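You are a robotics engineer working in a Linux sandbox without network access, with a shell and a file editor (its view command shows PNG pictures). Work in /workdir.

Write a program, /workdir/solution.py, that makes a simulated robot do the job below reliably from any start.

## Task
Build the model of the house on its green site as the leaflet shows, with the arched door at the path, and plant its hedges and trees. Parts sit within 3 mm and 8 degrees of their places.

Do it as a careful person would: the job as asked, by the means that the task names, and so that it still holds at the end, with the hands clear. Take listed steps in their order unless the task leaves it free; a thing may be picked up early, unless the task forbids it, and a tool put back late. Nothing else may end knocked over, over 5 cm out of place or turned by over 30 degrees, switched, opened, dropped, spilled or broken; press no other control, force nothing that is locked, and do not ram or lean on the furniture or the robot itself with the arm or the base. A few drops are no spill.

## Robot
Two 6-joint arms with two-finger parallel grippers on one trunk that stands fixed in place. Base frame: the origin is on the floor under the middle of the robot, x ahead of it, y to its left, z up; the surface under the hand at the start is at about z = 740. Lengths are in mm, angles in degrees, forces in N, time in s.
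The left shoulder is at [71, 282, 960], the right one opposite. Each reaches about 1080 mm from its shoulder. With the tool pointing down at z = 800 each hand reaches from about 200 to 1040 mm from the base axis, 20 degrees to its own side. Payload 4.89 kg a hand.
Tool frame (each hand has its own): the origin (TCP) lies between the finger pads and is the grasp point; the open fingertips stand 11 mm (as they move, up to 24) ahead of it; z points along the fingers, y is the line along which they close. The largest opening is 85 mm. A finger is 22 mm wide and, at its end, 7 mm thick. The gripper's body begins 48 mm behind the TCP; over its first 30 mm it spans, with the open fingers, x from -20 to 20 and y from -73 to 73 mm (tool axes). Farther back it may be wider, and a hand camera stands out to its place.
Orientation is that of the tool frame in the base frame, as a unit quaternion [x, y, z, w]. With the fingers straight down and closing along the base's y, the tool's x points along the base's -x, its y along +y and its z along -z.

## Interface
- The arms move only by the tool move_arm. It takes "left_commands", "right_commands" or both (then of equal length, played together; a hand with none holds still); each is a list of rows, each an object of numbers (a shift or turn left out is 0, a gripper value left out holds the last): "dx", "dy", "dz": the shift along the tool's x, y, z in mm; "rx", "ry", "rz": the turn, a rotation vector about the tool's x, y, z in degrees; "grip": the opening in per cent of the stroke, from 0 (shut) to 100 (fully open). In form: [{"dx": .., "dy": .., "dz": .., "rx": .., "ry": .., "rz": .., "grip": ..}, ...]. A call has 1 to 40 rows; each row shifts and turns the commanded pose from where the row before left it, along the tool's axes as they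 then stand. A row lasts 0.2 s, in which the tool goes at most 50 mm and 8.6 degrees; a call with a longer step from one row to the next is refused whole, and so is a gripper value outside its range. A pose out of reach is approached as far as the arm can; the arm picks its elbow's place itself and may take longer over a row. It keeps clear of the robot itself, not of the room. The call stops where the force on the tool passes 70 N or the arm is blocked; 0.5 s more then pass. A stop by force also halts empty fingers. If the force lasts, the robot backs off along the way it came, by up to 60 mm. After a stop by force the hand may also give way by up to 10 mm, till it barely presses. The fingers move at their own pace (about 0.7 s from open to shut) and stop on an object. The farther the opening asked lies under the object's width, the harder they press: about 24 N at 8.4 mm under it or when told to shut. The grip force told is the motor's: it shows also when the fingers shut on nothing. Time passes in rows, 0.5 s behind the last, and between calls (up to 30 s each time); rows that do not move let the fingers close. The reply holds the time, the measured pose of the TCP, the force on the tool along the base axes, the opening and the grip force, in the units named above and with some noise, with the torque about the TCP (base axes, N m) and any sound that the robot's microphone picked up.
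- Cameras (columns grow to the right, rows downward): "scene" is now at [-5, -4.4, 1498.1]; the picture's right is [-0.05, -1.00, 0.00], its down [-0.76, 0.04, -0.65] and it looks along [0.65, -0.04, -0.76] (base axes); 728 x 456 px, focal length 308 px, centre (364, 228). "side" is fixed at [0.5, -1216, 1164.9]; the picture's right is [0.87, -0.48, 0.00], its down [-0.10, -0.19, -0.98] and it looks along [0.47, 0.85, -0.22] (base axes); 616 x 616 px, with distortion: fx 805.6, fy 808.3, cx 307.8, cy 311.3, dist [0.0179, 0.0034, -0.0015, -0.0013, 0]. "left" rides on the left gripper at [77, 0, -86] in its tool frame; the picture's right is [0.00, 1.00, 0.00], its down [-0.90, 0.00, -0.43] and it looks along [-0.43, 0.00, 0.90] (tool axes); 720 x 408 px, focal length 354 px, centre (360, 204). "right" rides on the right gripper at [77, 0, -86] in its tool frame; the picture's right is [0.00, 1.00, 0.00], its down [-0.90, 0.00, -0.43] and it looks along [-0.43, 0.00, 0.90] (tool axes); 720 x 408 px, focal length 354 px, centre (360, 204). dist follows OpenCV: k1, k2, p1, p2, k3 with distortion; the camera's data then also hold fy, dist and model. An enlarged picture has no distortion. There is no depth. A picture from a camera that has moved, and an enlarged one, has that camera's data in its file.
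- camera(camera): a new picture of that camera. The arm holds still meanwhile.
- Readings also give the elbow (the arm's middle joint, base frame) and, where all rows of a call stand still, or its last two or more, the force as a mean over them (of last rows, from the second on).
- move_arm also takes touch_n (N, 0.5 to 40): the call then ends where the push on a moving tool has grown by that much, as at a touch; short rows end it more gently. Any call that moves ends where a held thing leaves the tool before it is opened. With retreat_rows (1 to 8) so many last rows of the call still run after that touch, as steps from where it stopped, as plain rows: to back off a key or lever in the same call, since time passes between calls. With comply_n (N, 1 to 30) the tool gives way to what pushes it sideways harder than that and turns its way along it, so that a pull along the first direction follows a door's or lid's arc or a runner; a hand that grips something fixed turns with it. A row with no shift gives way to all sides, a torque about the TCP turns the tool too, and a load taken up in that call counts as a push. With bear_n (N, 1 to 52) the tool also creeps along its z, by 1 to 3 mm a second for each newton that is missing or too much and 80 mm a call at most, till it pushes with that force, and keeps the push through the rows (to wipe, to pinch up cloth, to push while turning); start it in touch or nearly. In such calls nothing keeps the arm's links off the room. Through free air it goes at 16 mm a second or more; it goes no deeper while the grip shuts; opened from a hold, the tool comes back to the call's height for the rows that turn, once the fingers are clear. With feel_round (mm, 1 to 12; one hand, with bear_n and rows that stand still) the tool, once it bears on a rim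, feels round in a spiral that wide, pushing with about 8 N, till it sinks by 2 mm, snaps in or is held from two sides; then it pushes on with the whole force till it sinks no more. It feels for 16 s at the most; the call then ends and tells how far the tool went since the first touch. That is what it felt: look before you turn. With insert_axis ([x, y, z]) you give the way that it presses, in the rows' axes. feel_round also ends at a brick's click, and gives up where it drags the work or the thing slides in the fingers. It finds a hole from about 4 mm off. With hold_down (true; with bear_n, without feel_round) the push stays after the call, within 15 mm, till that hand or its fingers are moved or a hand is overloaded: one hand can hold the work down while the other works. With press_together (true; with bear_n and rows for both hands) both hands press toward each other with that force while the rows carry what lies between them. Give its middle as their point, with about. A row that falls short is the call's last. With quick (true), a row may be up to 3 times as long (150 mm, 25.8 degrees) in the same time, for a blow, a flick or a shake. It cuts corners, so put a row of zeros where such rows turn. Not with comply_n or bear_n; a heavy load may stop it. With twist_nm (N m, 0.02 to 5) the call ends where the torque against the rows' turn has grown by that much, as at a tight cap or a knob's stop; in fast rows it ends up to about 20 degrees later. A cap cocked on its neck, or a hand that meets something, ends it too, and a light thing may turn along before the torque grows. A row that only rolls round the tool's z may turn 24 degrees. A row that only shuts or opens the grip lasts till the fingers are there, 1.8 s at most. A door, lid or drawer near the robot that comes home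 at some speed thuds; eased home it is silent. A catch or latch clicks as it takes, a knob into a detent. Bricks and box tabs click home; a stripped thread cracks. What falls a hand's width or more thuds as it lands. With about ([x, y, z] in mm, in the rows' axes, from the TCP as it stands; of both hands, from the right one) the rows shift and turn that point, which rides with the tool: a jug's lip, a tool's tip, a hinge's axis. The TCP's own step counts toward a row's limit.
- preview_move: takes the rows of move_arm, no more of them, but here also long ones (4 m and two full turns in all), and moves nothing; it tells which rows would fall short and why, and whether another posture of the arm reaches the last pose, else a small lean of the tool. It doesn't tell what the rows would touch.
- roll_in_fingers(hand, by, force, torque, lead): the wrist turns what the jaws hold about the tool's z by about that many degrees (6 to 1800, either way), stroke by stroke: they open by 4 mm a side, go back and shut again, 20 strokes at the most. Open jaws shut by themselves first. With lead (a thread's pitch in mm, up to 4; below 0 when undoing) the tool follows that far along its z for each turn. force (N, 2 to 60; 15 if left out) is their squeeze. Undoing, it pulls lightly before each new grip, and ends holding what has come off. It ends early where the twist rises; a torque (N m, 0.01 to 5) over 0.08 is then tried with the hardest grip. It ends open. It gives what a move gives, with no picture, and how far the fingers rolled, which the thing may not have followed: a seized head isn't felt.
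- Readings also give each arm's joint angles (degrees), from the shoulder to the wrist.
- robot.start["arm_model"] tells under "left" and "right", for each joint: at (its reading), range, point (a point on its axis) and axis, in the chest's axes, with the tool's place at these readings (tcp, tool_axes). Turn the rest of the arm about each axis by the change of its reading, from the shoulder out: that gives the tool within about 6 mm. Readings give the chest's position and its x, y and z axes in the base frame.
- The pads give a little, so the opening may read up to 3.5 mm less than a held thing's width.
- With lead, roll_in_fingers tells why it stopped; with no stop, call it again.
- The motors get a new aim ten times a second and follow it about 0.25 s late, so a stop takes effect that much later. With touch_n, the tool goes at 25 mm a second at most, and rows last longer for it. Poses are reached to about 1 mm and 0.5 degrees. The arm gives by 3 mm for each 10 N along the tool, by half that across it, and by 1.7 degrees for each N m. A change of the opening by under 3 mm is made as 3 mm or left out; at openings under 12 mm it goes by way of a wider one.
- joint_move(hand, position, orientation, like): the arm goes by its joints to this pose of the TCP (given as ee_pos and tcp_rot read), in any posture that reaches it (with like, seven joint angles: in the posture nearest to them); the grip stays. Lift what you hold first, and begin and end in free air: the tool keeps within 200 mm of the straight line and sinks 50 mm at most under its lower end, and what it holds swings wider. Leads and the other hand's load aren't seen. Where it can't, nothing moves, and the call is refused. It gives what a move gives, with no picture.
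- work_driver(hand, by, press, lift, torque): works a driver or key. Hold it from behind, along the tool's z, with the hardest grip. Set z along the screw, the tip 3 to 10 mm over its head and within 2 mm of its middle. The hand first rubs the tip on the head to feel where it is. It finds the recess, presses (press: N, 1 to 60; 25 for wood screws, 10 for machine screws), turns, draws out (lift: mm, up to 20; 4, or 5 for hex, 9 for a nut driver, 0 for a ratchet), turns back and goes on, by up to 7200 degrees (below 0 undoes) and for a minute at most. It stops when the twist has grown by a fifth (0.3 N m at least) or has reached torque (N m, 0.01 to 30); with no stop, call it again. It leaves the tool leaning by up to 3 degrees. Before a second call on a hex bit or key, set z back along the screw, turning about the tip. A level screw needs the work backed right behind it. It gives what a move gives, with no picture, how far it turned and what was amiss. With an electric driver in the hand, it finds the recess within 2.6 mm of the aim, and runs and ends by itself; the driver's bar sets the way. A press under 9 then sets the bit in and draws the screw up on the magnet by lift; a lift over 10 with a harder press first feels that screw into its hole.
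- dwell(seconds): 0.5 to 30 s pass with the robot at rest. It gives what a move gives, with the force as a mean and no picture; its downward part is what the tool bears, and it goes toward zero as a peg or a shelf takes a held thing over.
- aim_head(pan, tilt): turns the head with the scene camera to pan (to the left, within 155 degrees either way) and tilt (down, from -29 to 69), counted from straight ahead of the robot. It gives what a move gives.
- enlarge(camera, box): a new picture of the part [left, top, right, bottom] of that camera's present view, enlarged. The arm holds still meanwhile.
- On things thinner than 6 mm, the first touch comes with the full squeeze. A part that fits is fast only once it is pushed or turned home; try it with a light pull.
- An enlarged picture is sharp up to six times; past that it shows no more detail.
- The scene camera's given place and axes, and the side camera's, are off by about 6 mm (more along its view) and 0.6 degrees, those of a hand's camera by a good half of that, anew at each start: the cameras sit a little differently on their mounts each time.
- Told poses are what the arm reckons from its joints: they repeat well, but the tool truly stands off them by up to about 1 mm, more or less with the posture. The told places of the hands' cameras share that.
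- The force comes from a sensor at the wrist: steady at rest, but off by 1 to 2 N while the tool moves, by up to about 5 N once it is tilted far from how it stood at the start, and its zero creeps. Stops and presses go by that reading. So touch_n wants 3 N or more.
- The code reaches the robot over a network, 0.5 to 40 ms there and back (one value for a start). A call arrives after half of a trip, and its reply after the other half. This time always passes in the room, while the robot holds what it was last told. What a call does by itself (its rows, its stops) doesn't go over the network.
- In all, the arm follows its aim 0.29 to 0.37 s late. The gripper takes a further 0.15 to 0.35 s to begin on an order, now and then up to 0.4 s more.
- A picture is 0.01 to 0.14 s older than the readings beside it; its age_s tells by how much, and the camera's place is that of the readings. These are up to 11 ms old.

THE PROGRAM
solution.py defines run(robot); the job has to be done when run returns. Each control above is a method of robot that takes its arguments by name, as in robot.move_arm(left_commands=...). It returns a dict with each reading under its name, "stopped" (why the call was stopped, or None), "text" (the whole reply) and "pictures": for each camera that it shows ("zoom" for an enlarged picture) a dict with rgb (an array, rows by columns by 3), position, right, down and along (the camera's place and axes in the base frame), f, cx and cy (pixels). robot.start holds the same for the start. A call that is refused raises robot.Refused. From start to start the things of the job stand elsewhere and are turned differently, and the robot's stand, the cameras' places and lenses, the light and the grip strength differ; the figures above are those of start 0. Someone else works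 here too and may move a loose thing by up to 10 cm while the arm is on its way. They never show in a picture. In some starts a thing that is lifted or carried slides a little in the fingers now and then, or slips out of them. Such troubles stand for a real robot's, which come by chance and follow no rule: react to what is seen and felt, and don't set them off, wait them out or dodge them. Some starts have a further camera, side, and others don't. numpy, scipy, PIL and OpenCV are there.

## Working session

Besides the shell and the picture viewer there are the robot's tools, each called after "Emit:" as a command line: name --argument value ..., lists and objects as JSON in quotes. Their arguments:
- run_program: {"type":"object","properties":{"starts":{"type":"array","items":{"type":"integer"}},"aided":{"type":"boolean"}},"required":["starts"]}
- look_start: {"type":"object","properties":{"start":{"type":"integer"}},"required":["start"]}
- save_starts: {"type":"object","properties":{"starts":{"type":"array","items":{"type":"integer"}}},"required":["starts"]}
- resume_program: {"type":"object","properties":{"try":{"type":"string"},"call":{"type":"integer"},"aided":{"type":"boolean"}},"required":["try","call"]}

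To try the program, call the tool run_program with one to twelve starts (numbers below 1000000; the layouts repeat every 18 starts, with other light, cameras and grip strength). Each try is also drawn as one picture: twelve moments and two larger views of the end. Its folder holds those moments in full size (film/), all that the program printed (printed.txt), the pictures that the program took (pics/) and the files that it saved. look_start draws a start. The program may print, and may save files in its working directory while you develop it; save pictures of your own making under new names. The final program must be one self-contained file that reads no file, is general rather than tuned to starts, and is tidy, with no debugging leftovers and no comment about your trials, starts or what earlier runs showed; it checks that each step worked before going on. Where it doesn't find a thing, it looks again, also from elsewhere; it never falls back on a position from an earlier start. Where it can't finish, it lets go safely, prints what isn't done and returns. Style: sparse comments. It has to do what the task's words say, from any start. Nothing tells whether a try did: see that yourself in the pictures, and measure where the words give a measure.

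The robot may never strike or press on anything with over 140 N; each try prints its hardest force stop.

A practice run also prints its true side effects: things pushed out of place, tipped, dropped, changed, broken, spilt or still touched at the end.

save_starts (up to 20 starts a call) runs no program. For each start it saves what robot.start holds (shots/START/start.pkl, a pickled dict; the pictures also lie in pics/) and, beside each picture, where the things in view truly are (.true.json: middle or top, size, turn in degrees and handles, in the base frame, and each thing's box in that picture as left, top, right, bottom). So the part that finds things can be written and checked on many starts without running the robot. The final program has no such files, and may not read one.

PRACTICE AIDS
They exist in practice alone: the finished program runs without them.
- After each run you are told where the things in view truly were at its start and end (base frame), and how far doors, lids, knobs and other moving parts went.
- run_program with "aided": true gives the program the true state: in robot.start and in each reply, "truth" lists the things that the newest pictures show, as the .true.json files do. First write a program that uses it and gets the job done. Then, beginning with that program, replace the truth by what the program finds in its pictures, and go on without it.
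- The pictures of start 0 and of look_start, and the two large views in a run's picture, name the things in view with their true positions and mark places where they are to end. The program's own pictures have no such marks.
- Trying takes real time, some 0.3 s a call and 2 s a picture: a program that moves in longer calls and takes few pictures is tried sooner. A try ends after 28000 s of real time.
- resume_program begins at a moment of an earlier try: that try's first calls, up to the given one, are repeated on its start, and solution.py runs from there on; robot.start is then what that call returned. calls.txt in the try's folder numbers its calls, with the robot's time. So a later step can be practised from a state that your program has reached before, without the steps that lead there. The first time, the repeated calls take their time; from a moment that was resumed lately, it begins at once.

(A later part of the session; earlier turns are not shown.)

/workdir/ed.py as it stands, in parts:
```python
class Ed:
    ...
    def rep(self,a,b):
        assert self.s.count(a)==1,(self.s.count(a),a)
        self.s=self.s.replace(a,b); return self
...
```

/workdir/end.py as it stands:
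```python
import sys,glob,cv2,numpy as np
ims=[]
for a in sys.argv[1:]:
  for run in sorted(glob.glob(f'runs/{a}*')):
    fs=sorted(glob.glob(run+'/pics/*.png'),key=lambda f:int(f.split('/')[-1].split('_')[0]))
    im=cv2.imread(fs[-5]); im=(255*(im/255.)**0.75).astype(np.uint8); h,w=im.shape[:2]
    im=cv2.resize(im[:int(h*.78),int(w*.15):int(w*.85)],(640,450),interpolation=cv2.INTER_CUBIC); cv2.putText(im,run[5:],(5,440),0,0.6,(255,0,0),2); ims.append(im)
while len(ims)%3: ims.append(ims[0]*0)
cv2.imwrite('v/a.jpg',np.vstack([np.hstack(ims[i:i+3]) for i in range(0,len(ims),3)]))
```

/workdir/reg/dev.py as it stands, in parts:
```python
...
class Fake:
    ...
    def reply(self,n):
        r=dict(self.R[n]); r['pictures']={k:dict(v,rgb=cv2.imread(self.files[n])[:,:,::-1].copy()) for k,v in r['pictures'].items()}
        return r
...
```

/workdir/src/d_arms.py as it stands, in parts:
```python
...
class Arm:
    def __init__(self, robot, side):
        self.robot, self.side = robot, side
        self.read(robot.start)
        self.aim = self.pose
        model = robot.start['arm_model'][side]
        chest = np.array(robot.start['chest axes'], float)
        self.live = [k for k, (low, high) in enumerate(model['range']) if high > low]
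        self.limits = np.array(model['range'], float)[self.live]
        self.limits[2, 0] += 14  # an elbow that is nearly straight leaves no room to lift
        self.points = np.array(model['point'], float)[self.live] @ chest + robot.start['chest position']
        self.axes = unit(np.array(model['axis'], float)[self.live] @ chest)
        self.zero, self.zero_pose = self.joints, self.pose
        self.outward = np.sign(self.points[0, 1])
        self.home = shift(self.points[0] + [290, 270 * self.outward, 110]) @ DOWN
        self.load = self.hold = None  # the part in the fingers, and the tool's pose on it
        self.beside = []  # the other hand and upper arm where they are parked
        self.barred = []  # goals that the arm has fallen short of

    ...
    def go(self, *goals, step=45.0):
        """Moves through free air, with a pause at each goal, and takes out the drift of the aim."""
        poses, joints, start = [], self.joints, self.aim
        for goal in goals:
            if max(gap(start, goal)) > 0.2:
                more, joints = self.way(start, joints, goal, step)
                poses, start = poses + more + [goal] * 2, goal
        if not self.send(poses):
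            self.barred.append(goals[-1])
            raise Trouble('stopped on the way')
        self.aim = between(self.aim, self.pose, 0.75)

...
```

View /workdir/v/a.jpg

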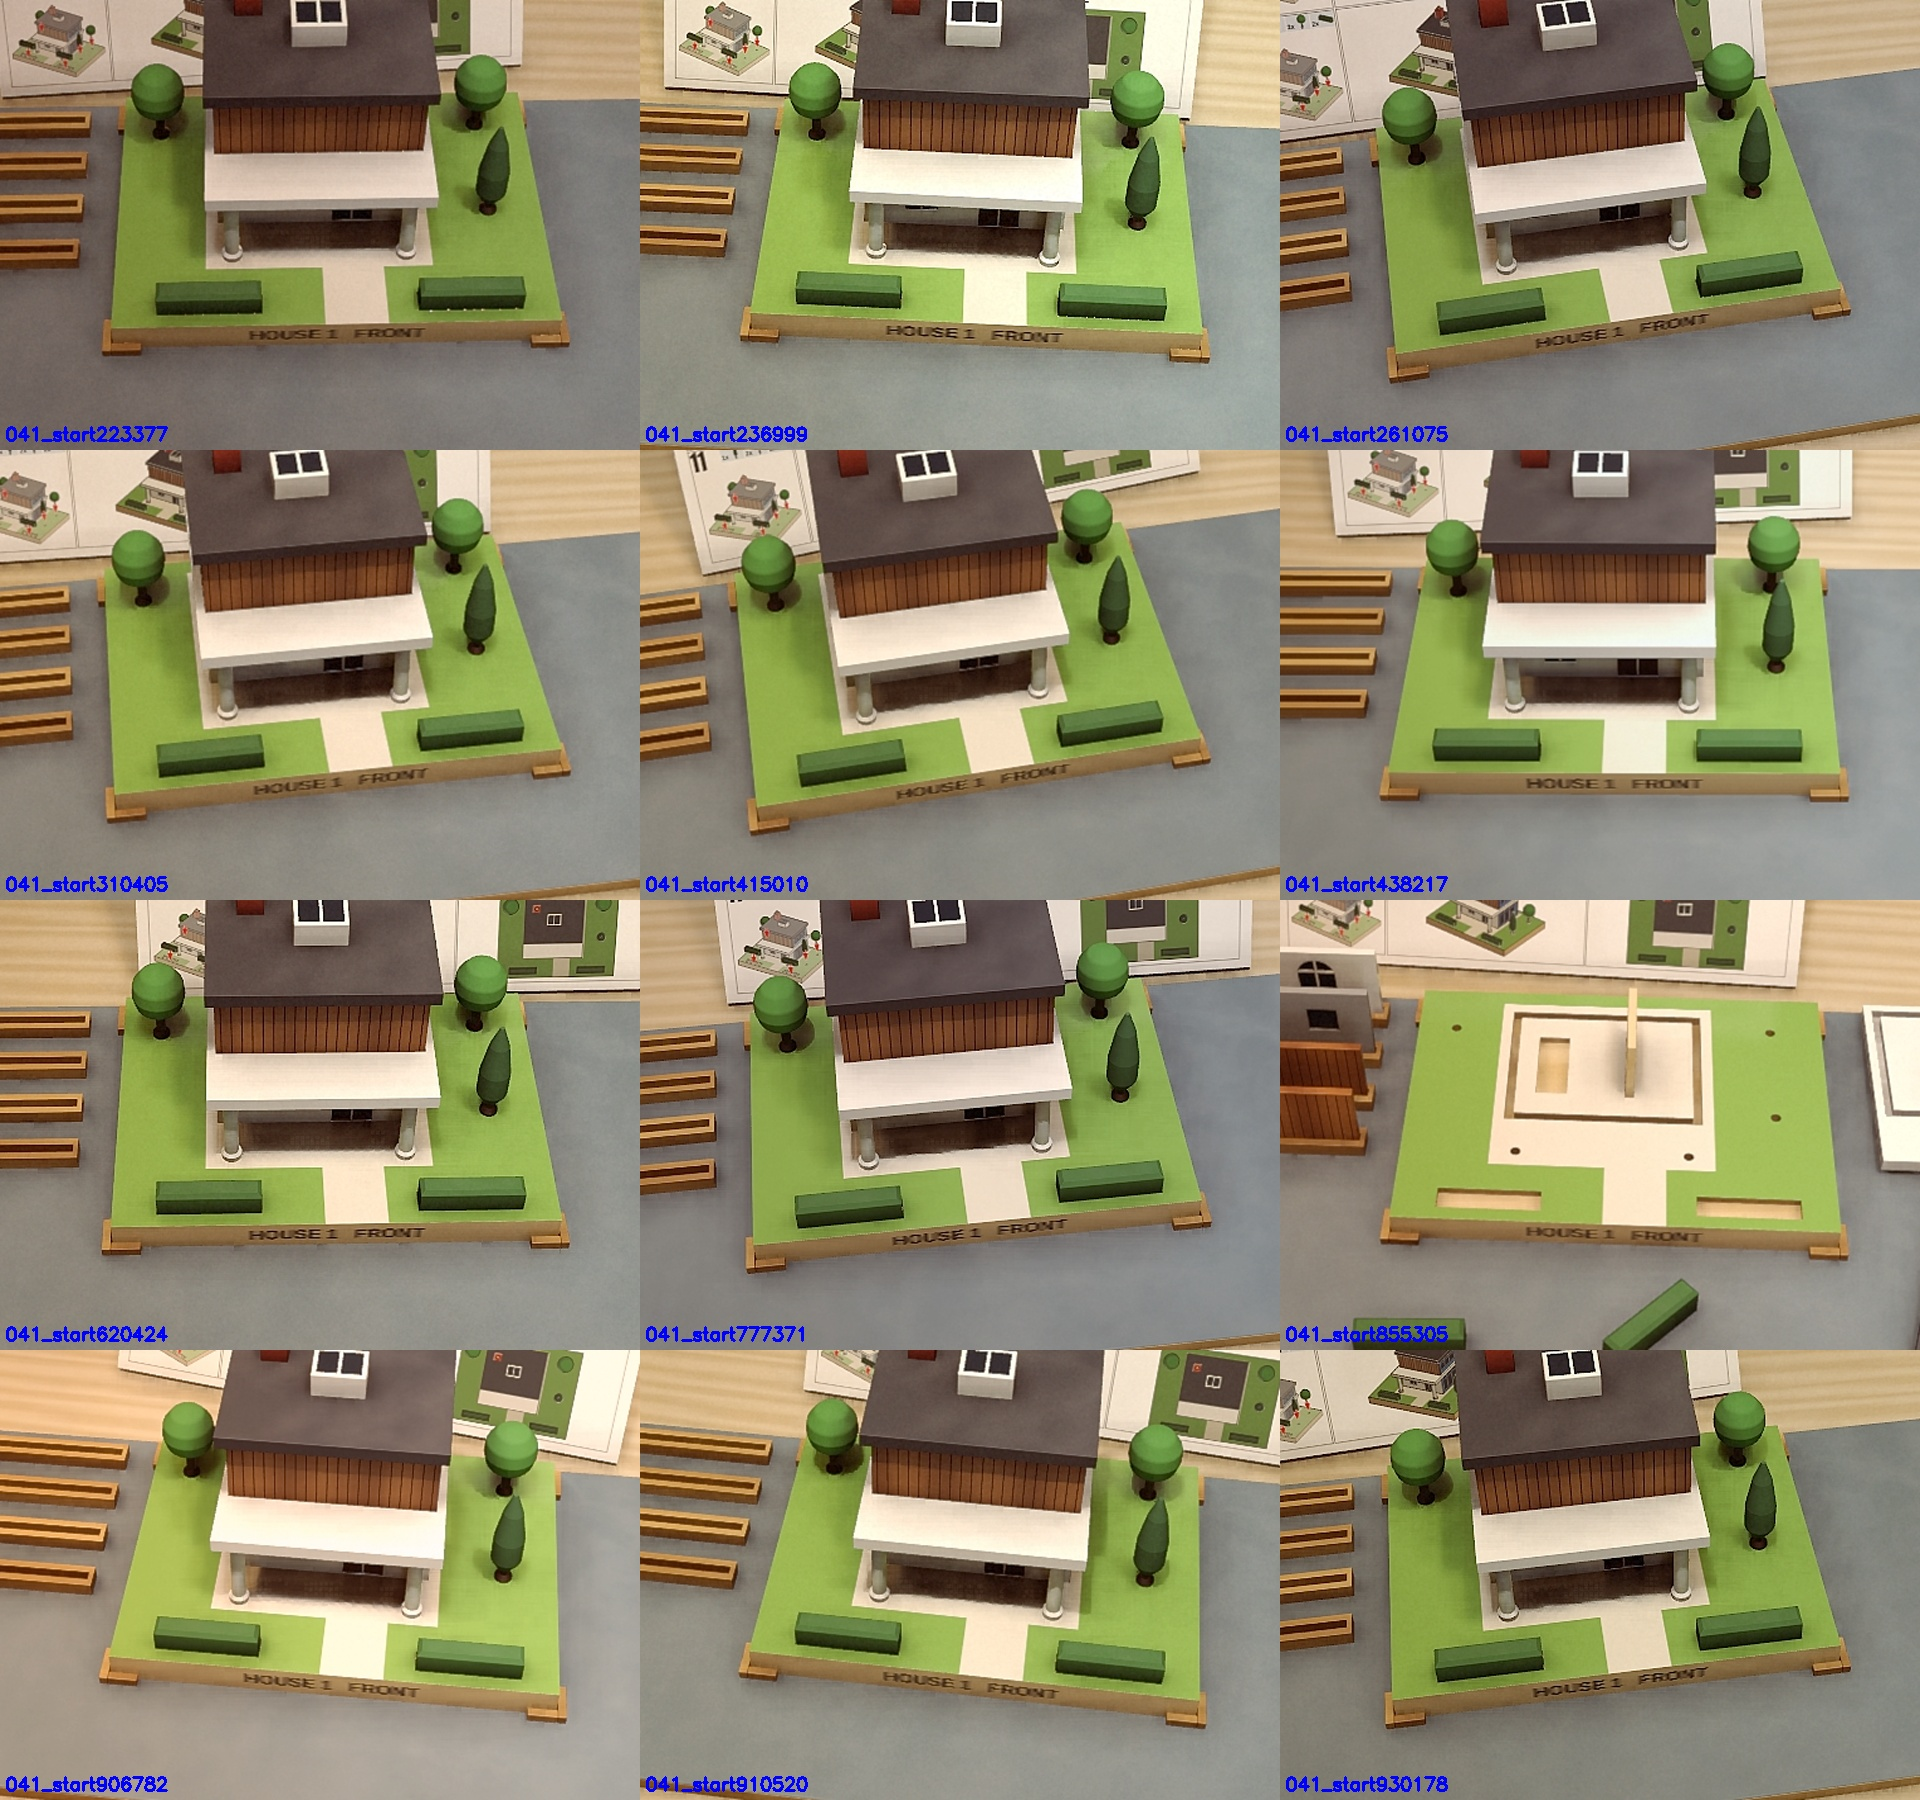

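```bash
cd /workdir && python3 - <<'E'
from ed import Ed
with Ed('src/d_arms.py') as e:
    e.rep("""            self.barred.append(goals[-1])
""","""            if 'out of reach' in self.reply['text']:
                self.barred.append(goals[-1])
""")
    e.rep("# goals that the arm has fallen short of","# goals that proved to be out of reach")
E
rm -f stop.txt resume.txt drop.txt; ./build.sh final; diff final_041.py solution.py; rm -rf src_v6; cp -r src src_v6; python3 - <<'E'
import random
r=random.SystemRandom(); print([r.randrange(12000,55000)*18+k for k in (17,1,4,6,9,12,16,11,15,8,3,14)])
E
```

```text
1196c1196,1197
<         self.beside = []  # the other hand where it is parked
---
>         self.beside = []  # the other hand and upper arm where they are parked
>         self.barred = []  # goals that proved to be out of reach
1244a1246,1247
>         if any(far < 70 and turned < 20 for far, turned in (gap(T, goal) for goal in self.barred)):
>             return False
1296a1300,1301
>             if 'out of reach' in self.reply['text']:
>                 self.barred.append(goals[-1])
1666c1671
<             self.other(arm).beside = [Body(gripper(85), arm.home)]
---
>             self.other(arm).beside = [Body(gripper(85), arm.home), Body(link(400, 120), arm.bodies()[0].T)]
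2307a2313,2314
>         for arm in self.arms:
>             arm.barred = []
[832247, 427159, 325210, 743496, 384903, 673950, 451636, 943661, 595653, 479636, 633459, 760460]
```

Emit:
run_program --starts '[832247,427159,325210,743496,384903,673950,451636,943661,595653,479636,633459,760460]' --aided false

```text
start 832247: the program ran to its end; ended at 1079 s after 684 calls; force stops 0; side effects: none; picture: runs/044_start832247/film.png
truly, at the start (base frame, mm): arched wall middle [763.0, 242.0, 788.0], turned -90.0 degrees; stone wall middle [720.0, 242.0, 788.0], turned -90.0 degrees; long slatted wall middle [677.0, 242.0, 782.0], turned -90.0 degrees; long slatted wall middle [634.0, 242.0, 782.0], turned -90.0 degrees; short white wall middle [763.0, 384.0, 788.0], turned -90.0 degrees; tall glazed wall middle [720.0, 384.0, 788.0], turned -90.0 degrees; short slatted wall middle [677.0, 384.0, 782.0], turned -90.0 degrees; low glazed wall middle [634.0, 384.0, 782.0], turned -90.0 degrees; partition middle [591.0, 384.0, 784.0], turned -90.0 degrees; staircase middle [498.0, 313.0, 779.0], turned -78.0 degrees; porch column middle [515.0, 406.0, 790.0], turned -90.0 degrees; porch column middle [515.0, 354.0, 790.0], turned -90.0 degrees; canopy floor middle [703.0, -272.0, 777.0], turned -90.0 degrees; flat roof middle [516.0, -275.0, 768.0], turned -15.0 degrees; chimney middle [558.0, 298.0, 774.0], turned 76.0 degrees; hedge middle [468.0, 117.0, 764.0], turned 92.0 degrees
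truly, at the end (base frame, mm): arched wall middle [649.0, 0.0, 799.0], turned -90.0 degrees; stone wall middle [751.0, 0.0, 799.0], turned -90.0 degrees; long slatted wall middle [751.0, -1.0, 862.0], turned 90.0 degrees; long slatted wall middle [649.0, 0.0, 862.0], turned -90.0 degrees; short white wall middle [700.0, 67.0, 799.0], turned 180.0 degrees; tall glazed wall middle [701.0, -67.0, 799.0], turned 180.0 degrees; short slatted wall middle [700.0, 67.0, 862.0], turned 180.0 degrees; low glazed wall middle [700.0, -67.0, 862.0], turned 180.0 degrees; partition middle [700.0, -18.0, 795.0], turned 0.0 degrees; staircase middle [700.0, 38.0, 795.0], turned -90.0 degrees; porch column middle [616.0, 60.0, 797.0], turned -90.0 degrees; porch column middle [616.0, -60.0, 797.0], turned -90.0 degrees; canopy floor middle [682.0, 0.0, 852.0], turned -90.0 degrees; flat roof middle [699.0, 0.0, 900.0], turned -90.0 degrees; chimney middle [727.0, 46.0, 913.0], turned -180.0 degrees; hedge middle [573.0, 75.0, 780.0], turned 90.0 degrees
The house is built and planted.

start 427159: the program ran to its end; ended at 1065 s after 683 calls; force stops 0; side effects: none; picture: runs/044_start427159/film.png
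truly, at the start (base frame, mm): arched wall middle [763.0, 192.0, 788.0], turned -90.0 degrees; stone wall middle [720.0, 192.0, 788.0], turned -90.0 degrees; long slatted wall middle [677.0, 192.0, 782.0], turned -90.0 degrees; long slatted wall middle [634.0, 192.0, 782.0], turned -90.0 degrees; short white wall middle [763.0, 334.0, 788.0], turned -90.0 degrees; tall glazed wall middle [720.0, 334.0, 788.0], turned -90.0 degrees; short slatted wall middle [677.0, 334.0, 782.0], turned -90.0 degrees; low glazed wall middle [634.0, 334.0, 782.0], turned -90.0 degrees; partition middle [591.0, 334.0, 784.0], turned -90.0 degrees; staircase middle [456.0, 336.0, 779.0], turned -136.0 degrees; porch column middle [515.0, 356.0, 790.0], turned -90.0 degrees; porch column middle [515.0, 304.0, 790.0], turned -90.0 degrees; canopy floor middle [703.0, -322.0, 777.0], turned -90.0 degrees; flat roof middle [530.0, -322.0, 768.0], turned -90.0 degrees; chimney middle [565.0, 235.0, 774.0], turned -90.0 degrees; hedge middle [481.0, -30.0, 764.0], turned 6.0 degrees
truly, at the end (base frame, mm): arched wall middle [649.0, -50.0, 799.0], turned -90.0 degrees; stone wall middle [751.0, -50.0, 799.0], turned 90.0 degrees; long slatted wall middle [751.0, -50.0, 862.0], turned 90.0 degrees; long slatted wall middle [648.0, -50.0, 862.0], turned 90.0 degrees; short white wall middle [700.0, 17.0, 799.0], turned 180.0 degrees; tall glazed wall middle [700.0, -117.0, 799.0], turned 180.0 degrees; short slatted wall middle [700.0, 17.0, 862.0], turned 180.0 degrees; low glazed wall middle [700.0, -117.0, 862.0], turned 0.0 degrees; partition middle [700.0, -68.0, 795.0], turned 0.0 degrees; staircase middle [700.0, -12.0, 795.0], turned -90.0 degrees; porch column middle [616.0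, 10.0, 797.0], turned -90.0 degrees; porch column middle [616.0, -110.0, 797.0], turned -90.0 degrees; canopy floor middle [682.0, -50.0, 852.0], turned -90.0 degrees; flat roof middle [699.0, -50.0, 900.0], turned -90.0 degrees; chimney middle [727.0, -5.0, 913.0], turned 0.0 degrees; hedge middle [573.0, 25.0, 780.0], turned -90.0 degrees
The house is built and planted.

start 325210: the program ran to its end; ended at 1104 s after 665 calls; force stops 0; side effects: none; picture: runs/044_start325210/film.png
truly, at the start (base frame, mm): arched wall middle [863.0, 292.0, 788.0], turned -90.0 degrees; stone wall middle [820.0, 292.0, 788.0], turned -90.0 degrees; long slatted wall middle [777.0, 292.0, 782.0], turned -90.0 degrees; long slatted wall middle [734.0, 292.0, 782.0], turned -90.0 degrees; short white wall middle [863.0, 434.0, 788.0], turned -90.0 degrees; tall glazed wall middle [820.0, 434.0, 788.0], turned -90.0 degrees; short slatted wall middle [777.0, 434.0, 782.0], turned -90.0 degrees; low glazed wall middle [734.0, 434.0, 782.0], turned -90.0 degrees; partition middle [691.0, 434.0, 784.0], turned -90.0 degrees; staircase middle [568.0, 176.0, 779.0], turned -107.0 degrees; porch column middle [615.0, 456.0, 790.0], turned -90.0 degrees; porch column middle [615.0, 404.0, 790.0], turned -90.0 degrees; canopy floor middle [796.0, -240.0, 777.0], turned 12.0 degrees; flat roof middle [630.0, -222.0, 768.0], turned -90.0 degrees; chimney middle [660.0, 402.0, 774.0], turned 128.0 degrees; hedge middle [575.0, 108.0, 764.0], turned -7.0 degrees
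truly, at the end (base frame, mm): arched wall middle [749.0, 50.0, 799.0], turned -90.0 degrees; stone wall middle [851.0, 50.0, 799.0], turned -90.0 degrees; long slatted wall middle [851.0, 50.0, 862.0], turned -90.0 degrees; long slatted wall middle [748.0, 50.0, 862.0], turned -90.0 degrees; short white wall middle [799.0, 117.0, 799.0], turned 0.0 degrees; tall glazed wall middle [799.0, -17.0, 799.0], turned 0.0 degrees; short slatted wall middle [799.0, 117.0, 862.0], turned -180.0 degrees; low glazed wall middle [800.0, -17.0, 862.0], turned 0.0 degrees; partition middle [800.0, 32.0, 795.0], turned 0.0 degrees; staircase middle [800.0, 88.0, 795.0], turned -90.0 degrees; porch column middle [716.0, 110.0, 797.0], turned -90.0 degrees; porch column middle [716.0, -10.0, 797.0], turned -90.0 degrees; canopy floor middle [782.0, 50.0, 852.0], turned -90.0 degrees; flat roof middle [799.0, 50.0, 900.0], turned -90.0 degrees; chimney middle [827.0, 96.0, 913.0], turned -90.0 degrees; hedge middle [673.0, 125.0, 780.0], turned -90.0 degrees
The house is built and planted.

start 743496: the program ran to its end; ended at 1014 s after 670 calls; force stops 0; side effects: none; picture: runs/044_start743496/film.png
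truly, at the start (base frame, mm): arched wall middle [763.0, 142.0, 788.0], turned -90.0 degrees; stone wall middle [720.0, 142.0, 788.0], turned -90.0 degrees; long slatted wall middle [677.0, 142.0, 782.0], turned -90.0 degrees; long slatted wall middle [634.0, 142.0, 782.0], turned -90.0 degrees; short white wall middle [763.0, 284.0, 788.0], turned -90.0 degrees; tall glazed wall middle [720.0, 284.0, 788.0], turned -90.0 degrees; short slatted wall middle [677.0, 284.0, 782.0], turned -90.0 degrees; low glazed wall middle [634.0, 284.0, 782.0], turned -90.0 degrees; partition middle [591.0, 284.0, 784.0], turned -90.0 degrees; staircase middle [504.0, 134.0, 779.0], turned -90.0 degrees; porch column middle [515.0, 306.0, 790.0], turned -90.0 degrees; porch column middle [515.0, 254.0, 790.0], turned -90.0 degrees; canopy floor middle [703.0, -372.0, 777.0], turned -90.0 degrees; flat roof middle [536.0, -393.0, 768.0], turned 80.0 degrees; chimney middle [565.0, 185.0, 774.0], turned -90.0 degrees; hedge middle [449.0, -6.0, 761.0], turned 150.0 degrees
truly, at the end (base frame, mm): arched wall middle [649.0, -100.0, 799.0], turned -90.0 degrees; stone wall middle [751.0, -100.0, 799.0], turned 90.0 degrees; long slatted wall middle [750.0, -100.0, 862.0], turned -90.0 degrees; long slatted wall middle [648.0, -100.0, 862.0], turned 90.0 degrees; short white wall middle [700.0, -33.0, 799.0], turned 180.0 degrees; tall glazed wall middle [700.0, -167.0, 799.0], turned 180.0 degrees; short slatted wall middle [700.0, -34.0, 862.0], turned 180.0 degrees; low glazed wall middle [699.0, -168.0, 862.0], turned 180.0 degrees; partition middle [700.0, -118.0, 795.0], turned -1.0 degrees; staircase middle [700.0, -62.0, 795.0], turned -90.0 degrees; porch column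 middle [616.0, -40.0, 797.0], turned -90.0 degrees; porch column middle [616.0, -160.0, 797.0], turned -90.0 degrees; canopy floor middle [681.0, -100.0, 852.0], turned -90.0 degrees; flat roof middle [699.0, -101.0, 900.0], turned -90.0 degrees; chimney middle [727.0, -55.0, 913.0], turned 0.0 degrees; hedge middle [572.0, -25.0, 780.0], turned 90.0 degrees
The house is built and planted.

start 384903: the program ran to its end; ended at 1067 s after 696 calls; force stops 0; side effects: none; picture: runs/044_start384903/film.png
truly, at the start (base frame, mm): arched wall middle [763.0, 142.0, 788.0], turned -90.0 degrees; stone wall middle [720.0, 142.0, 788.0], turned -90.0 degrees; long slatted wall middle [677.0, 142.0, 782.0], turned -90.0 degrees; long slatted wall middle [634.0, 142.0, 782.0], turned -90.0 degrees; short white wall middle [763.0, 284.0, 788.0], turned -90.0 degrees; tall glazed wall middle [720.0, 284.0, 788.0], turned -90.0 degrees; short slatted wall middle [677.0, 284.0, 782.0], turned -90.0 degrees; low glazed wall middle [634.0, 284.0, 782.0], turned -90.0 degrees; partition middle [591.0, 284.0, 784.0], turned -90.0 degrees; staircase middle [505.0, 183.0, 779.0], turned 65.0 degrees; porch column middle [515.0, 306.0, 790.0], turned -90.0 degrees; porch column middle [515.0, 254.0, 790.0], turned -90.0 degrees; canopy floor middle [703.0, -372.0, 777.0], turned -90.0 degrees; flat roof middle [519.0, -362.0, 768.0], turned 77.0 degrees; chimney middle [565.0, 185.0, 774.0], turned -90.0 degrees; hedge middle [462.0, 37.0, 764.0], turned -21.0 degrees
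truly, at the end (base frame, mm): arched wall middle [648.0, -100.0, 799.0], turned -90.0 degrees; stone wall middle [751.0, -100.0, 799.0], turned -90.0 degrees; long slatted wall middle [751.0, -101.0, 862.0], turned -90.0 degrees; long slatted wall middle [648.0, -101.0, 862.0], turned -90.0 degrees; short white wall middle [700.0, -33.0, 799.0], turned 180.0 degrees; tall glazed wall middle [700.0, -168.0, 799.0], turned 0.0 degrees; short slatted wall middle [699.0, -34.0, 862.0], turned 0.0 degrees; low glazed wall middle [699.0, -168.0, 862.0], turned 0.0 degrees; partition middle [699.0, -119.0, 795.0], turned 0.0 degrees; staircase middle [700.0, -62.0, 795.0], turned -90.0 degrees; porch column middle [616.0, -40.0, 797.0], turned -90.0 degrees; porch column middle [616.0, -160.0, 797.0], turned -98.0 degrees; canopy floor middle [682.0, -101.0, 852.0], turned -90.0 degrees; flat roof middle [700.0, -101.0, 900.0], turned -90.0 degrees; chimney middle [728.0, -55.0, 913.0], turned 0.0 degrees; hedge middle [572.0, -26.0, 780.0], turned -90.0 degrees
short slatted wall: it slipped out of the fingers
The house is built and planted.

start 673950: the program ran to its end; ended at 1028 s after 663 calls; force stops 0; side effects: none; picture: runs/044_start673950/film.png
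truly, at the start (base frame, mm): arched wall middle [763.0, 142.0, 788.0], turned -90.0 degrees; stone wall middle [720.0, 142.0, 788.0], turned -90.0 degrees; long slatted wall middle [677.0, 142.0, 782.0], turned -90.0 degrees; long slatted wall middle [634.0, 142.0, 782.0], turned -90.0 degrees; short white wall middle [763.0, 284.0, 788.0], turned -90.0 degrees; tall glazed wall middle [720.0, 284.0, 788.0], turned -90.0 degrees; short slatted wall middle [677.0, 284.0, 782.0], turned -90.0 degrees; low glazed wall middle [634.0, 284.0, 782.0], turned -90.0 degrees; partition middle [591.0, 284.0, 784.0], turned -90.0 degrees; staircase middle [514.0, 88.0, 779.0], turned -47.0 degrees; porch column middle [515.0, 306.0, 790.0], turned -90.0 degrees; porch column middle [515.0, 254.0, 790.0], turned -90.0 degrees; canopy floor middle [692.0, -358.0, 777.0], turned 180.0 degrees; flat roof middle [530.0, -372.0, 768.0], turned -90.0 degrees; chimney middle [570.0, 223.0, 774.0], turned -10.0 degrees; hedge middle [477.0, -8.0, 764.0], turned 123.0 degrees
truly, at the end (base frame, mm): arched wall middle [649.0, -100.0, 799.0], turned -90.0 degrees; stone wall middle [751.0, -100.0, 799.0], turned 90.0 degrees; long slatted wall middle [751.0, -100.0, 862.0], turned -90.0 degrees; long slatted wall middle [649.0, -100.0, 862.0], turned -90.0 degrees; short white wall middle [700.0, -33.0, 799.0], turned 180.0 degrees; tall glazed wall middle [700.0, -167.0, 799.0], turned 0.0 degrees; short slatted wall middle [700.0, -33.0, 862.0], turned 180.0 degrees; low glazed wall middle [700.0, -167.0, 862.0], turned 0.0 degrees; partition middle [699.0, -118.0, 795.0], turned 0.0 degrees; staircase middle [699.0, -62.0, 795.0], turned -90.0 degrees; porch column middle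 [616.0, -40.0, 797.0], turned -90.0 degrees; porch column middle [616.0, -160.0, 797.0], turned -90.0 degrees; canopy floor middle [681.0, -100.0, 852.0], turned -90.0 degrees; flat roof middle [700.0, -100.0, 900.0], turned -90.0 degrees; chimney middle [728.0, -55.0, 913.0], turned 90.0 degrees; hedge middle [572.0, -25.0, 780.0], turned -90.0 degrees
The house is built and planted.

start 451636: the program ran to its end; ended at 1022 s after 671 calls; force stops 0; side effects: none; picture: runs/044_start451636/film.png
truly, at the start (base frame, mm): arched wall middle [763.0, 192.0, 788.0], turned -90.0 degrees; stone wall middle [720.0, 192.0, 788.0], turned -90.0 degrees; long slatted wall middle [677.0, 192.0, 782.0], turned -90.0 degrees; long slatted wall middle [634.0, 192.0, 782.0], turned -90.0 degrees; short white wall middle [763.0, 334.0, 788.0], turned -90.0 degrees; tall glazed wall middle [720.0, 334.0, 788.0], turned -90.0 degrees; short slatted wall middle [677.0, 334.0, 782.0], turned -90.0 degrees; low glazed wall middle [634.0, 334.0, 782.0], turned -90.0 degrees; partition middle [591.0, 334.0, 784.0], turned -90.0 degrees; staircase middle [509.0, 173.0, 779.0], turned 115.0 degrees; porch column middle [515.0, 356.0, 790.0], turned -90.0 degrees; porch column middle [515.0, 304.0, 790.0], turned -90.0 degrees; canopy floor middle [694.0, -317.0, 777.0], turned 11.0 degrees; flat roof middle [530.0, -322.0, 768.0], turned -90.0 degrees; chimney middle [568.0, 258.0, 774.0], turned 139.0 degrees; hedge middle [473.0, 98.0, 764.0], turned -62.0 degrees
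truly, at the end (base frame, mm): arched wall middle [649.0, -50.0, 799.0], turned -90.0 degrees; stone wall middle [751.0, -50.0, 799.0], turned 90.0 degrees; long slatted wall middle [751.0, -50.0, 862.0], turned 90.0 degrees; long slatted wall middle [648.0, -50.0, 862.0], turned 90.0 degrees; short white wall middle [700.0, 17.0, 799.0], turned 180.0 degrees; tall glazed wall middle [700.0, -117.0, 799.0], turned 180.0 degrees; short slatted wall middle [699.0, 17.0, 862.0], turned 180.0 degrees; low glazed wall middle [700.0, -117.0, 862.0], turned 0.0 degrees; partition middle [700.0, -68.0, 795.0], turned 0.0 degrees; staircase middle [700.0, -12.0, 795.0], turned -90.0 degrees; porch column middle [616.0, 10.0, 797.0], turned -82.0 degrees; porch column middle [616.0, -110.0, 797.0], turned -74.0 degrees; canopy floor middle [682.0, -50.0, 852.0], turned -90.0 degrees; flat roof middle [699.0, -50.0, 900.0], turned -90.0 degrees; chimney middle [727.0, -5.0, 913.0], turned 180.0 degrees; hedge middle [573.0, 25.0, 780.0], turned 90.0 degrees
The house is built and planted.

start 943661: the program ran to its end; ended at 1088 s after 686 calls; force stops 0; side effects: none; picture: runs/044_start943661/film.png
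truly, at the start (base frame, mm): arched wall middle [863.0, 242.0, 788.0], turned -90.0 degrees; stone wall middle [820.0, 242.0, 788.0], turned -90.0 degrees; long slatted wall middle [777.0, 242.0, 782.0], turned -90.0 degrees; long slatted wall middle [734.0, 242.0, 782.0], turned -90.0 degrees; short white wall middle [863.0, 384.0, 788.0], turned -90.0 degrees; tall glazed wall middle [820.0, 384.0, 788.0], turned -90.0 degrees; short slatted wall middle [777.0, 384.0, 782.0], turned -90.0 degrees; low glazed wall middle [734.0, 384.0, 782.0], turned -90.0 degrees; partition middle [691.0, 384.0, 784.0], turned -90.0 degrees; staircase middle [539.0, 413.0, 774.0], turned -81.0 degrees; porch column middle [615.0, 406.0, 790.0], turned -90.0 degrees; porch column middle [615.0, 354.0, 790.0], turned -90.0 degrees; canopy floor middle [803.0, -272.0, 777.0], turned -90.0 degrees; flat roof middle [615.0, -269.0, 768.0], turned -177.0 degrees; chimney middle [667.0, 326.0, 774.0], turned -86.0 degrees; hedge middle [562.0, 111.0, 764.0], turned -60.0 degrees
truly, at the end (base frame, mm): arched wall middle [748.0, 0.0, 799.0], turned -90.0 degrees; stone wall middle [851.0, 0.0, 799.0], turned 90.0 degrees; long slatted wall middle [850.0, -1.0, 862.0], turned -90.0 degrees; long slatted wall middle [748.0, -1.0, 862.0], turned 90.0 degrees; short white wall middle [800.0, 67.0, 799.0], turned -180.0 degrees; tall glazed wall middle [800.0, -67.0, 799.0], turned 0.0 degrees; short slatted wall middle [799.0, 66.0, 862.0], turned 0.0 degrees; low glazed wall middle [799.0, -68.0, 862.0], turned 180.0 degrees; partition middle [799.0, -18.0, 795.0], turned 0.0 degrees; staircase middle [800.0, 38.0, 795.0], turned -90.0 degrees; porch column middle [716.0, 60.0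, 797.0], turned -90.0 degrees; porch column middle [716.0, -60.0, 797.0], turned -90.0 degrees; canopy floor middle [781.0, -1.0, 852.0], turned -90.0 degrees; flat roof middle [799.0, 0.0, 900.0], turned -90.0 degrees; chimney middle [827.0, 45.0, 913.0], turned 0.0 degrees; hedge middle [672.0, 75.0, 780.0], turned 90.0 degrees
The house is built and planted.

start 595653: the program ran to its end; ended at 1038 s after 677 calls; force stops 0; side effects: none; picture: runs/044_start595653/film.png
truly, at the start (base frame, mm): arched wall middle [763.0, 192.0, 788.0], turned -90.0 degrees; stone wall middle [720.0, 192.0, 788.0], turned -90.0 degrees; long slatted wall middle [677.0, 192.0, 782.0], turned -90.0 degrees; long slatted wall middle [634.0, 192.0, 782.0], turned -90.0 degrees; short white wall middle [763.0, 334.0, 788.0], turned -90.0 degrees; tall glazed wall middle [720.0, 334.0, 788.0], turned -90.0 degrees; short slatted wall middle [677.0, 334.0, 782.0], turned -90.0 degrees; low glazed wall middle [634.0, 334.0, 782.0], turned -90.0 degrees; partition middle [591.0, 334.0, 784.0], turned -90.0 degrees; staircase middle [473.0, 364.0, 779.0], turned -166.0 degrees; porch column middle [515.0, 356.0, 790.0], turned -90.0 degrees; porch column middle [515.0, 304.0, 790.0], turned -90.0 degrees; canopy floor middle [703.0, -322.0, 777.0], turned -90.0 degrees; flat roof middle [530.0, -322.0, 768.0], turned -90.0 degrees; chimney middle [580.0, 247.0, 774.0], turned 50.0 degrees; hedge middle [496.0, 58.0, 764.0], turned -111.0 degrees
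truly, at the end (base frame, mm): arched wall middle [649.0, -50.0, 799.0], turned -90.0 degrees; stone wall middle [751.0, -50.0, 799.0], turned 90.0 degrees; long slatted wall middle [751.0, -50.0, 862.0], turned 90.0 degrees; long slatted wall middle [649.0, -50.0, 862.0], turned 90.0 degrees; short white wall middle [700.0, 17.0, 799.0], turned 180.0 degrees; tall glazed wall middle [700.0, -117.0, 799.0], turned 180.0 degrees; short slatted wall middle [700.0, 17.0, 862.0], turned 180.0 degrees; low glazed wall middle [700.0, -117.0, 862.0], turned 0.0 degrees; partition middle [700.0, -68.0, 795.0], turned 0.0 degrees; staircase middle [700.0, -12.0, 795.0], turned -90.0 degrees; porch column middle [616.0, 10.0, 797.0], turned -90.0 degrees; porch column middle [616.0, -110.0, 797.0], turned -90.0 degrees; canopy floor middle [682.0, -50.0, 852.0], turned -90.0 degrees; flat roof middle [700.0, -50.0, 900.0], turned -90.0 degrees; chimney middle [728.0, -5.0, 913.0], turned 90.0 degrees; hedge middle [573.0, 25.0, 780.0], turned -90.0 degrees
The house is built and planted.

start 479636: the program ran to its end; ended at 1108 s after 696 calls; force stops 0; side effects: none; picture: runs/044_start479636/film.png
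truly, at the start (base frame, mm): arched wall middle [763.0, 292.0, 788.0], turned -90.0 degrees; stone wall middle [720.0, 292.0, 788.0], turned -90.0 degrees; long slatted wall middle [677.0, 292.0, 782.0], turned -90.0 degrees; long slatted wall middle [634.0, 292.0, 782.0], turned -90.0 degrees; short white wall middle [763.0, 434.0, 788.0], turned -90.0 degrees; tall glazed wall middle [720.0, 434.0, 788.0], turned -90.0 degrees; short slatted wall middle [677.0, 434.0, 782.0], turned -90.0 degrees; low glazed wall middle [634.0, 434.0, 782.0], turned -90.0 degrees; partition middle [591.0, 434.0, 784.0], turned -90.0 degrees; staircase middle [462.0, 331.0, 779.0], turned 176.0 degrees; porch column middle [515.0, 456.0, 790.0], turned -90.0 degrees; porch column middle [515.0, 404.0, 790.0], turned -90.0 degrees; canopy floor middle [687.0, -246.0, 777.0], turned -174.0 degrees; flat roof middle [530.0, -222.0, 768.0], turned -90.0 degrees; chimney middle [557.0, 367.0, 774.0], turned -85.0 degrees; hedge middle [488.0, 133.0, 764.0], turned -108.0 degrees
truly, at the end (base frame, mm): arched wall middle [649.0, 50.0, 799.0], turned -90.0 degrees; stone wall middle [751.0, 50.0, 799.0], turned 90.0 degrees; long slatted wall middle [751.0, 49.0, 862.0], turned -90.0 degrees; long slatted wall middle [648.0, 49.0, 862.0], turned 90.0 degrees; short white wall middle [701.0, 117.0, 799.0], turned 180.0 degrees; tall glazed wall middle [701.0, -17.0, 799.0], turned 180.0 degrees; short slatted wall middle [700.0, 116.0, 862.0], turned 180.0 degrees; low glazed wall middle [699.0, -18.0, 862.0], turned 180.0 degrees; partition middle [700.0, 32.0, 795.0], turned 0.0 degrees; staircase middle [700.0, 88.0, 795.0], turned -90.0 degrees; porch column middle [616.0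, 110.0, 797.0], turned -90.0 degrees; porch column middle [616.0, -10.0, 797.0], turned -90.0 degrees; canopy floor middle [681.0, 49.0, 852.0], turned -90.0 degrees; flat roof middle [700.0, 49.0, 900.0], turned -90.0 degrees; chimney middle [728.0, 95.0, 913.0], turned 0.0 degrees; hedge middle [573.0, 125.0, 780.0], turned -90.0 degrees
round tree: it slipped out of the fingers
The house is built and planted.

start 633459: the program ran to its end; ended at 1094 s after 680 calls; force stops 0; side effects: none; picture: runs/044_start633459/film.png
truly, at the start (base frame, mm): arched wall middle [813.0, 142.0, 788.0], turned -90.0 degrees; stone wall middle [770.0, 142.0, 788.0], turned -90.0 degrees; long slatted wall middle [727.0, 142.0, 782.0], turned -90.0 degrees; long slatted wall middle [684.0, 142.0, 782.0], turned -90.0 degrees; short white wall middle [813.0, 284.0, 788.0], turned -90.0 degrees; tall glazed wall middle [770.0, 284.0, 788.0], turned -90.0 degrees; short slatted wall middle [727.0, 284.0, 782.0], turned -90.0 degrees; low glazed wall middle [684.0, 284.0, 782.0], turned -90.0 degrees; partition middle [641.0, 284.0, 784.0], turned -90.0 degrees; staircase middle [545.0, 32.0, 779.0], turned 51.0 degrees; porch column middle [565.0, 306.0, 790.0], turned -90.0 degrees; porch column middle [565.0, 254.0, 790.0], turned -90.0 degrees; canopy floor middle [753.0, -372.0, 777.0], turned -90.0 degrees; flat roof middle [571.0, -380.0, 768.0], turned -161.0 degrees; chimney middle [652.0, 206.0, 774.0], turned -52.0 degrees; hedge middle [557.0, -77.0, 764.0], turned 81.0 degrees
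truly, at the end (base frame, mm): arched wall middle [698.0, -100.0, 799.0], turned -90.0 degrees; stone wall middle [801.0, -100.0, 799.0], turned -90.0 degrees; long slatted wall middle [800.0, -100.0, 862.0], turned 90.0 degrees; long slatted wall middle [698.0, -100.0, 862.0], turned 90.0 degrees; short white wall middle [750.0, -33.0, 799.0], turned 0.0 degrees; tall glazed wall middle [750.0, -167.0, 799.0], turned 0.0 degrees; short slatted wall middle [750.0, -33.0, 862.0], turned 0.0 degrees; low glazed wall middle [749.0, -167.0, 862.0], turned 180.0 degrees; partition middle [749.0, -118.0, 795.0], turned 0.0 degrees; staircase middle [750.0, -62.0, 795.0], turned -90.0 degrees; porch column middle [666.0, -40.0, 797.0], turned -90.0 degrees; porch column middle [666.0, -160.0, 797.0], turned -90.0 degrees; canopy floor middle [731.0, -100.0, 852.0], turned -90.0 degrees; flat roof middle [750.0, -101.0, 900.0], turned -90.0 degrees; chimney middle [777.0, -55.0, 913.0], turned 0.0 degrees; hedge middle [623.0, -25.0, 780.0], turned -90.0 degrees
roof: it is not where it was
The house is built and planted.

start 760460: the program ran to its end; ended at 1079 s after 684 calls; force stops 0; side effects: none; picture: runs/044_start760460/film.png
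truly, at the start (base frame, mm): arched wall middle [763.0, 292.0, 788.0], turned -90.0 degrees; stone wall middle [720.0, 292.0, 788.0], turned -90.0 degrees; long slatted wall middle [677.0, 292.0, 782.0], turned -90.0 degrees; long slatted wall middle [634.0, 292.0, 782.0], turned -90.0 degrees; short white wall middle [763.0, 434.0, 788.0], turned -90.0 degrees; tall glazed wall middle [720.0, 434.0, 788.0], turned -90.0 degrees; short slatted wall middle [677.0, 434.0, 782.0], turned -90.0 degrees; low glazed wall middle [634.0, 434.0, 782.0], turned -90.0 degrees; partition middle [591.0, 434.0, 784.0], turned -90.0 degrees; staircase middle [468.0, 328.0, 779.0], turned -94.0 degrees; porch column middle [515.0, 456.0, 790.0], turned -90.0 degrees; porch column middle [515.0, 404.0, 790.0], turned -90.0 degrees; canopy floor middle [703.0, -222.0, 777.0], turned -90.0 degrees; flat roof middle [530.0, -222.0, 768.0], turned -90.0 degrees; chimney middle [577.0, 370.0, 774.0], turned 162.0 degrees; hedge middle [513.0, 159.0, 764.0], turned 95.0 degrees
truly, at the end (base frame, mm): arched wall middle [649.0, 49.0, 799.0], turned -90.0 degrees; stone wall middle [751.0, 49.0, 799.0], turned -90.0 degrees; long slatted wall middle [751.0, 49.0, 862.0], turned 90.0 degrees; long slatted wall middle [649.0, 50.0, 862.0], turned -90.0 degrees; short white wall middle [700.0, 117.0, 799.0], turned 180.0 degrees; tall glazed wall middle [700.0, -17.0, 799.0], turned -180.0 degrees; short slatted wall middle [700.0, 117.0, 862.0], turned 180.0 degrees; low glazed wall middle [700.0, -17.0, 862.0], turned 180.0 degrees; partition middle [700.0, 32.0, 795.0], turned 0.0 degrees; staircase middle [700.0, 88.0, 795.0], turned -90.0 degrees; porch column middle [616.0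, 110.0, 797.0], turned -90.0 degrees; porch column middle [616.0, -10.0, 797.0], turned -90.0 degrees; canopy floor middle [682.0, 50.0, 852.0], turned -90.0 degrees; flat roof middle [700.0, 50.0, 900.0], turned -90.0 degrees; chimney middle [728.0, 96.0, 913.0], turned -90.0 degrees; hedge middle [573.0, 125.0, 780.0], turned 90.0 degrees
The house is built and planted.
```

```bash
cd /workdir && python3 end.py 044; cmp solution.py runs/044_start760460/solution.py && echo same; grep -c "open(\|pickle\|truth" solution.py; grep -n "#" solution.py | grep -v -- "-----" | cut -c1-170
```

```text
same
0
127:        self.edges = np.zeros((0, 14))  # point, direction, two face normals, sharpness (0: seen only as an outline), number
128:        self.skin = np.zeros((0, 6))  # point, normal
316:# Log red and log blue over green, and log brightness, all against white: in the shade, in the light, and their spreads.
537:        self.seen = {}  # (view, body): points looked for, points found
538:        self.spread = {}  # frame: covariance of its twist
836:# The leaflet's order: the kind, what it stands on, and its place there (x, y, height of the rim, turn).
960:    fill = 0.6 * np.median(np.ptp(shape.hull, axis=0)) / shape.radius  # of the window, at the most
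1189:        self.limits[2, 0] += 14  # an elbow that is nearly straight leaves no room to lift
1195:        self.load = self.hold = None  # the part in the fingers, and the tool's pose on it
1196:        self.beside = []  # the other hand and upper arm where they are parked
1197:        self.barred = []  # goals that proved to be out of reach
1320:        self.parked = None  # how the camera stands off its told pose while the arm is parked
1522:LEEWAY = 25  # under a carried part, which may slide in the fingers
1883:        self.placed = {}  # leaflet step: part
1884:        self.tried = []  # the arms and holds that were used in vain on the present step
1885:        self.pulls = []  # from where, and which way, hemmed-in parts were drawn
2088:                arm.send(line(arm.aim, T, 2, 2), 1, touch_n=14)  # drawn out aslant, it would wedge in its socket
2215:                    arm.send([shift(0, 0, 1.5) @ arm.aim], 1)  # takes the push off, lest the opening fingers drag the part
2351:                    return self.confirm(ROOF, 2.5)  # it rides on both storeys, so any push on them shows
```

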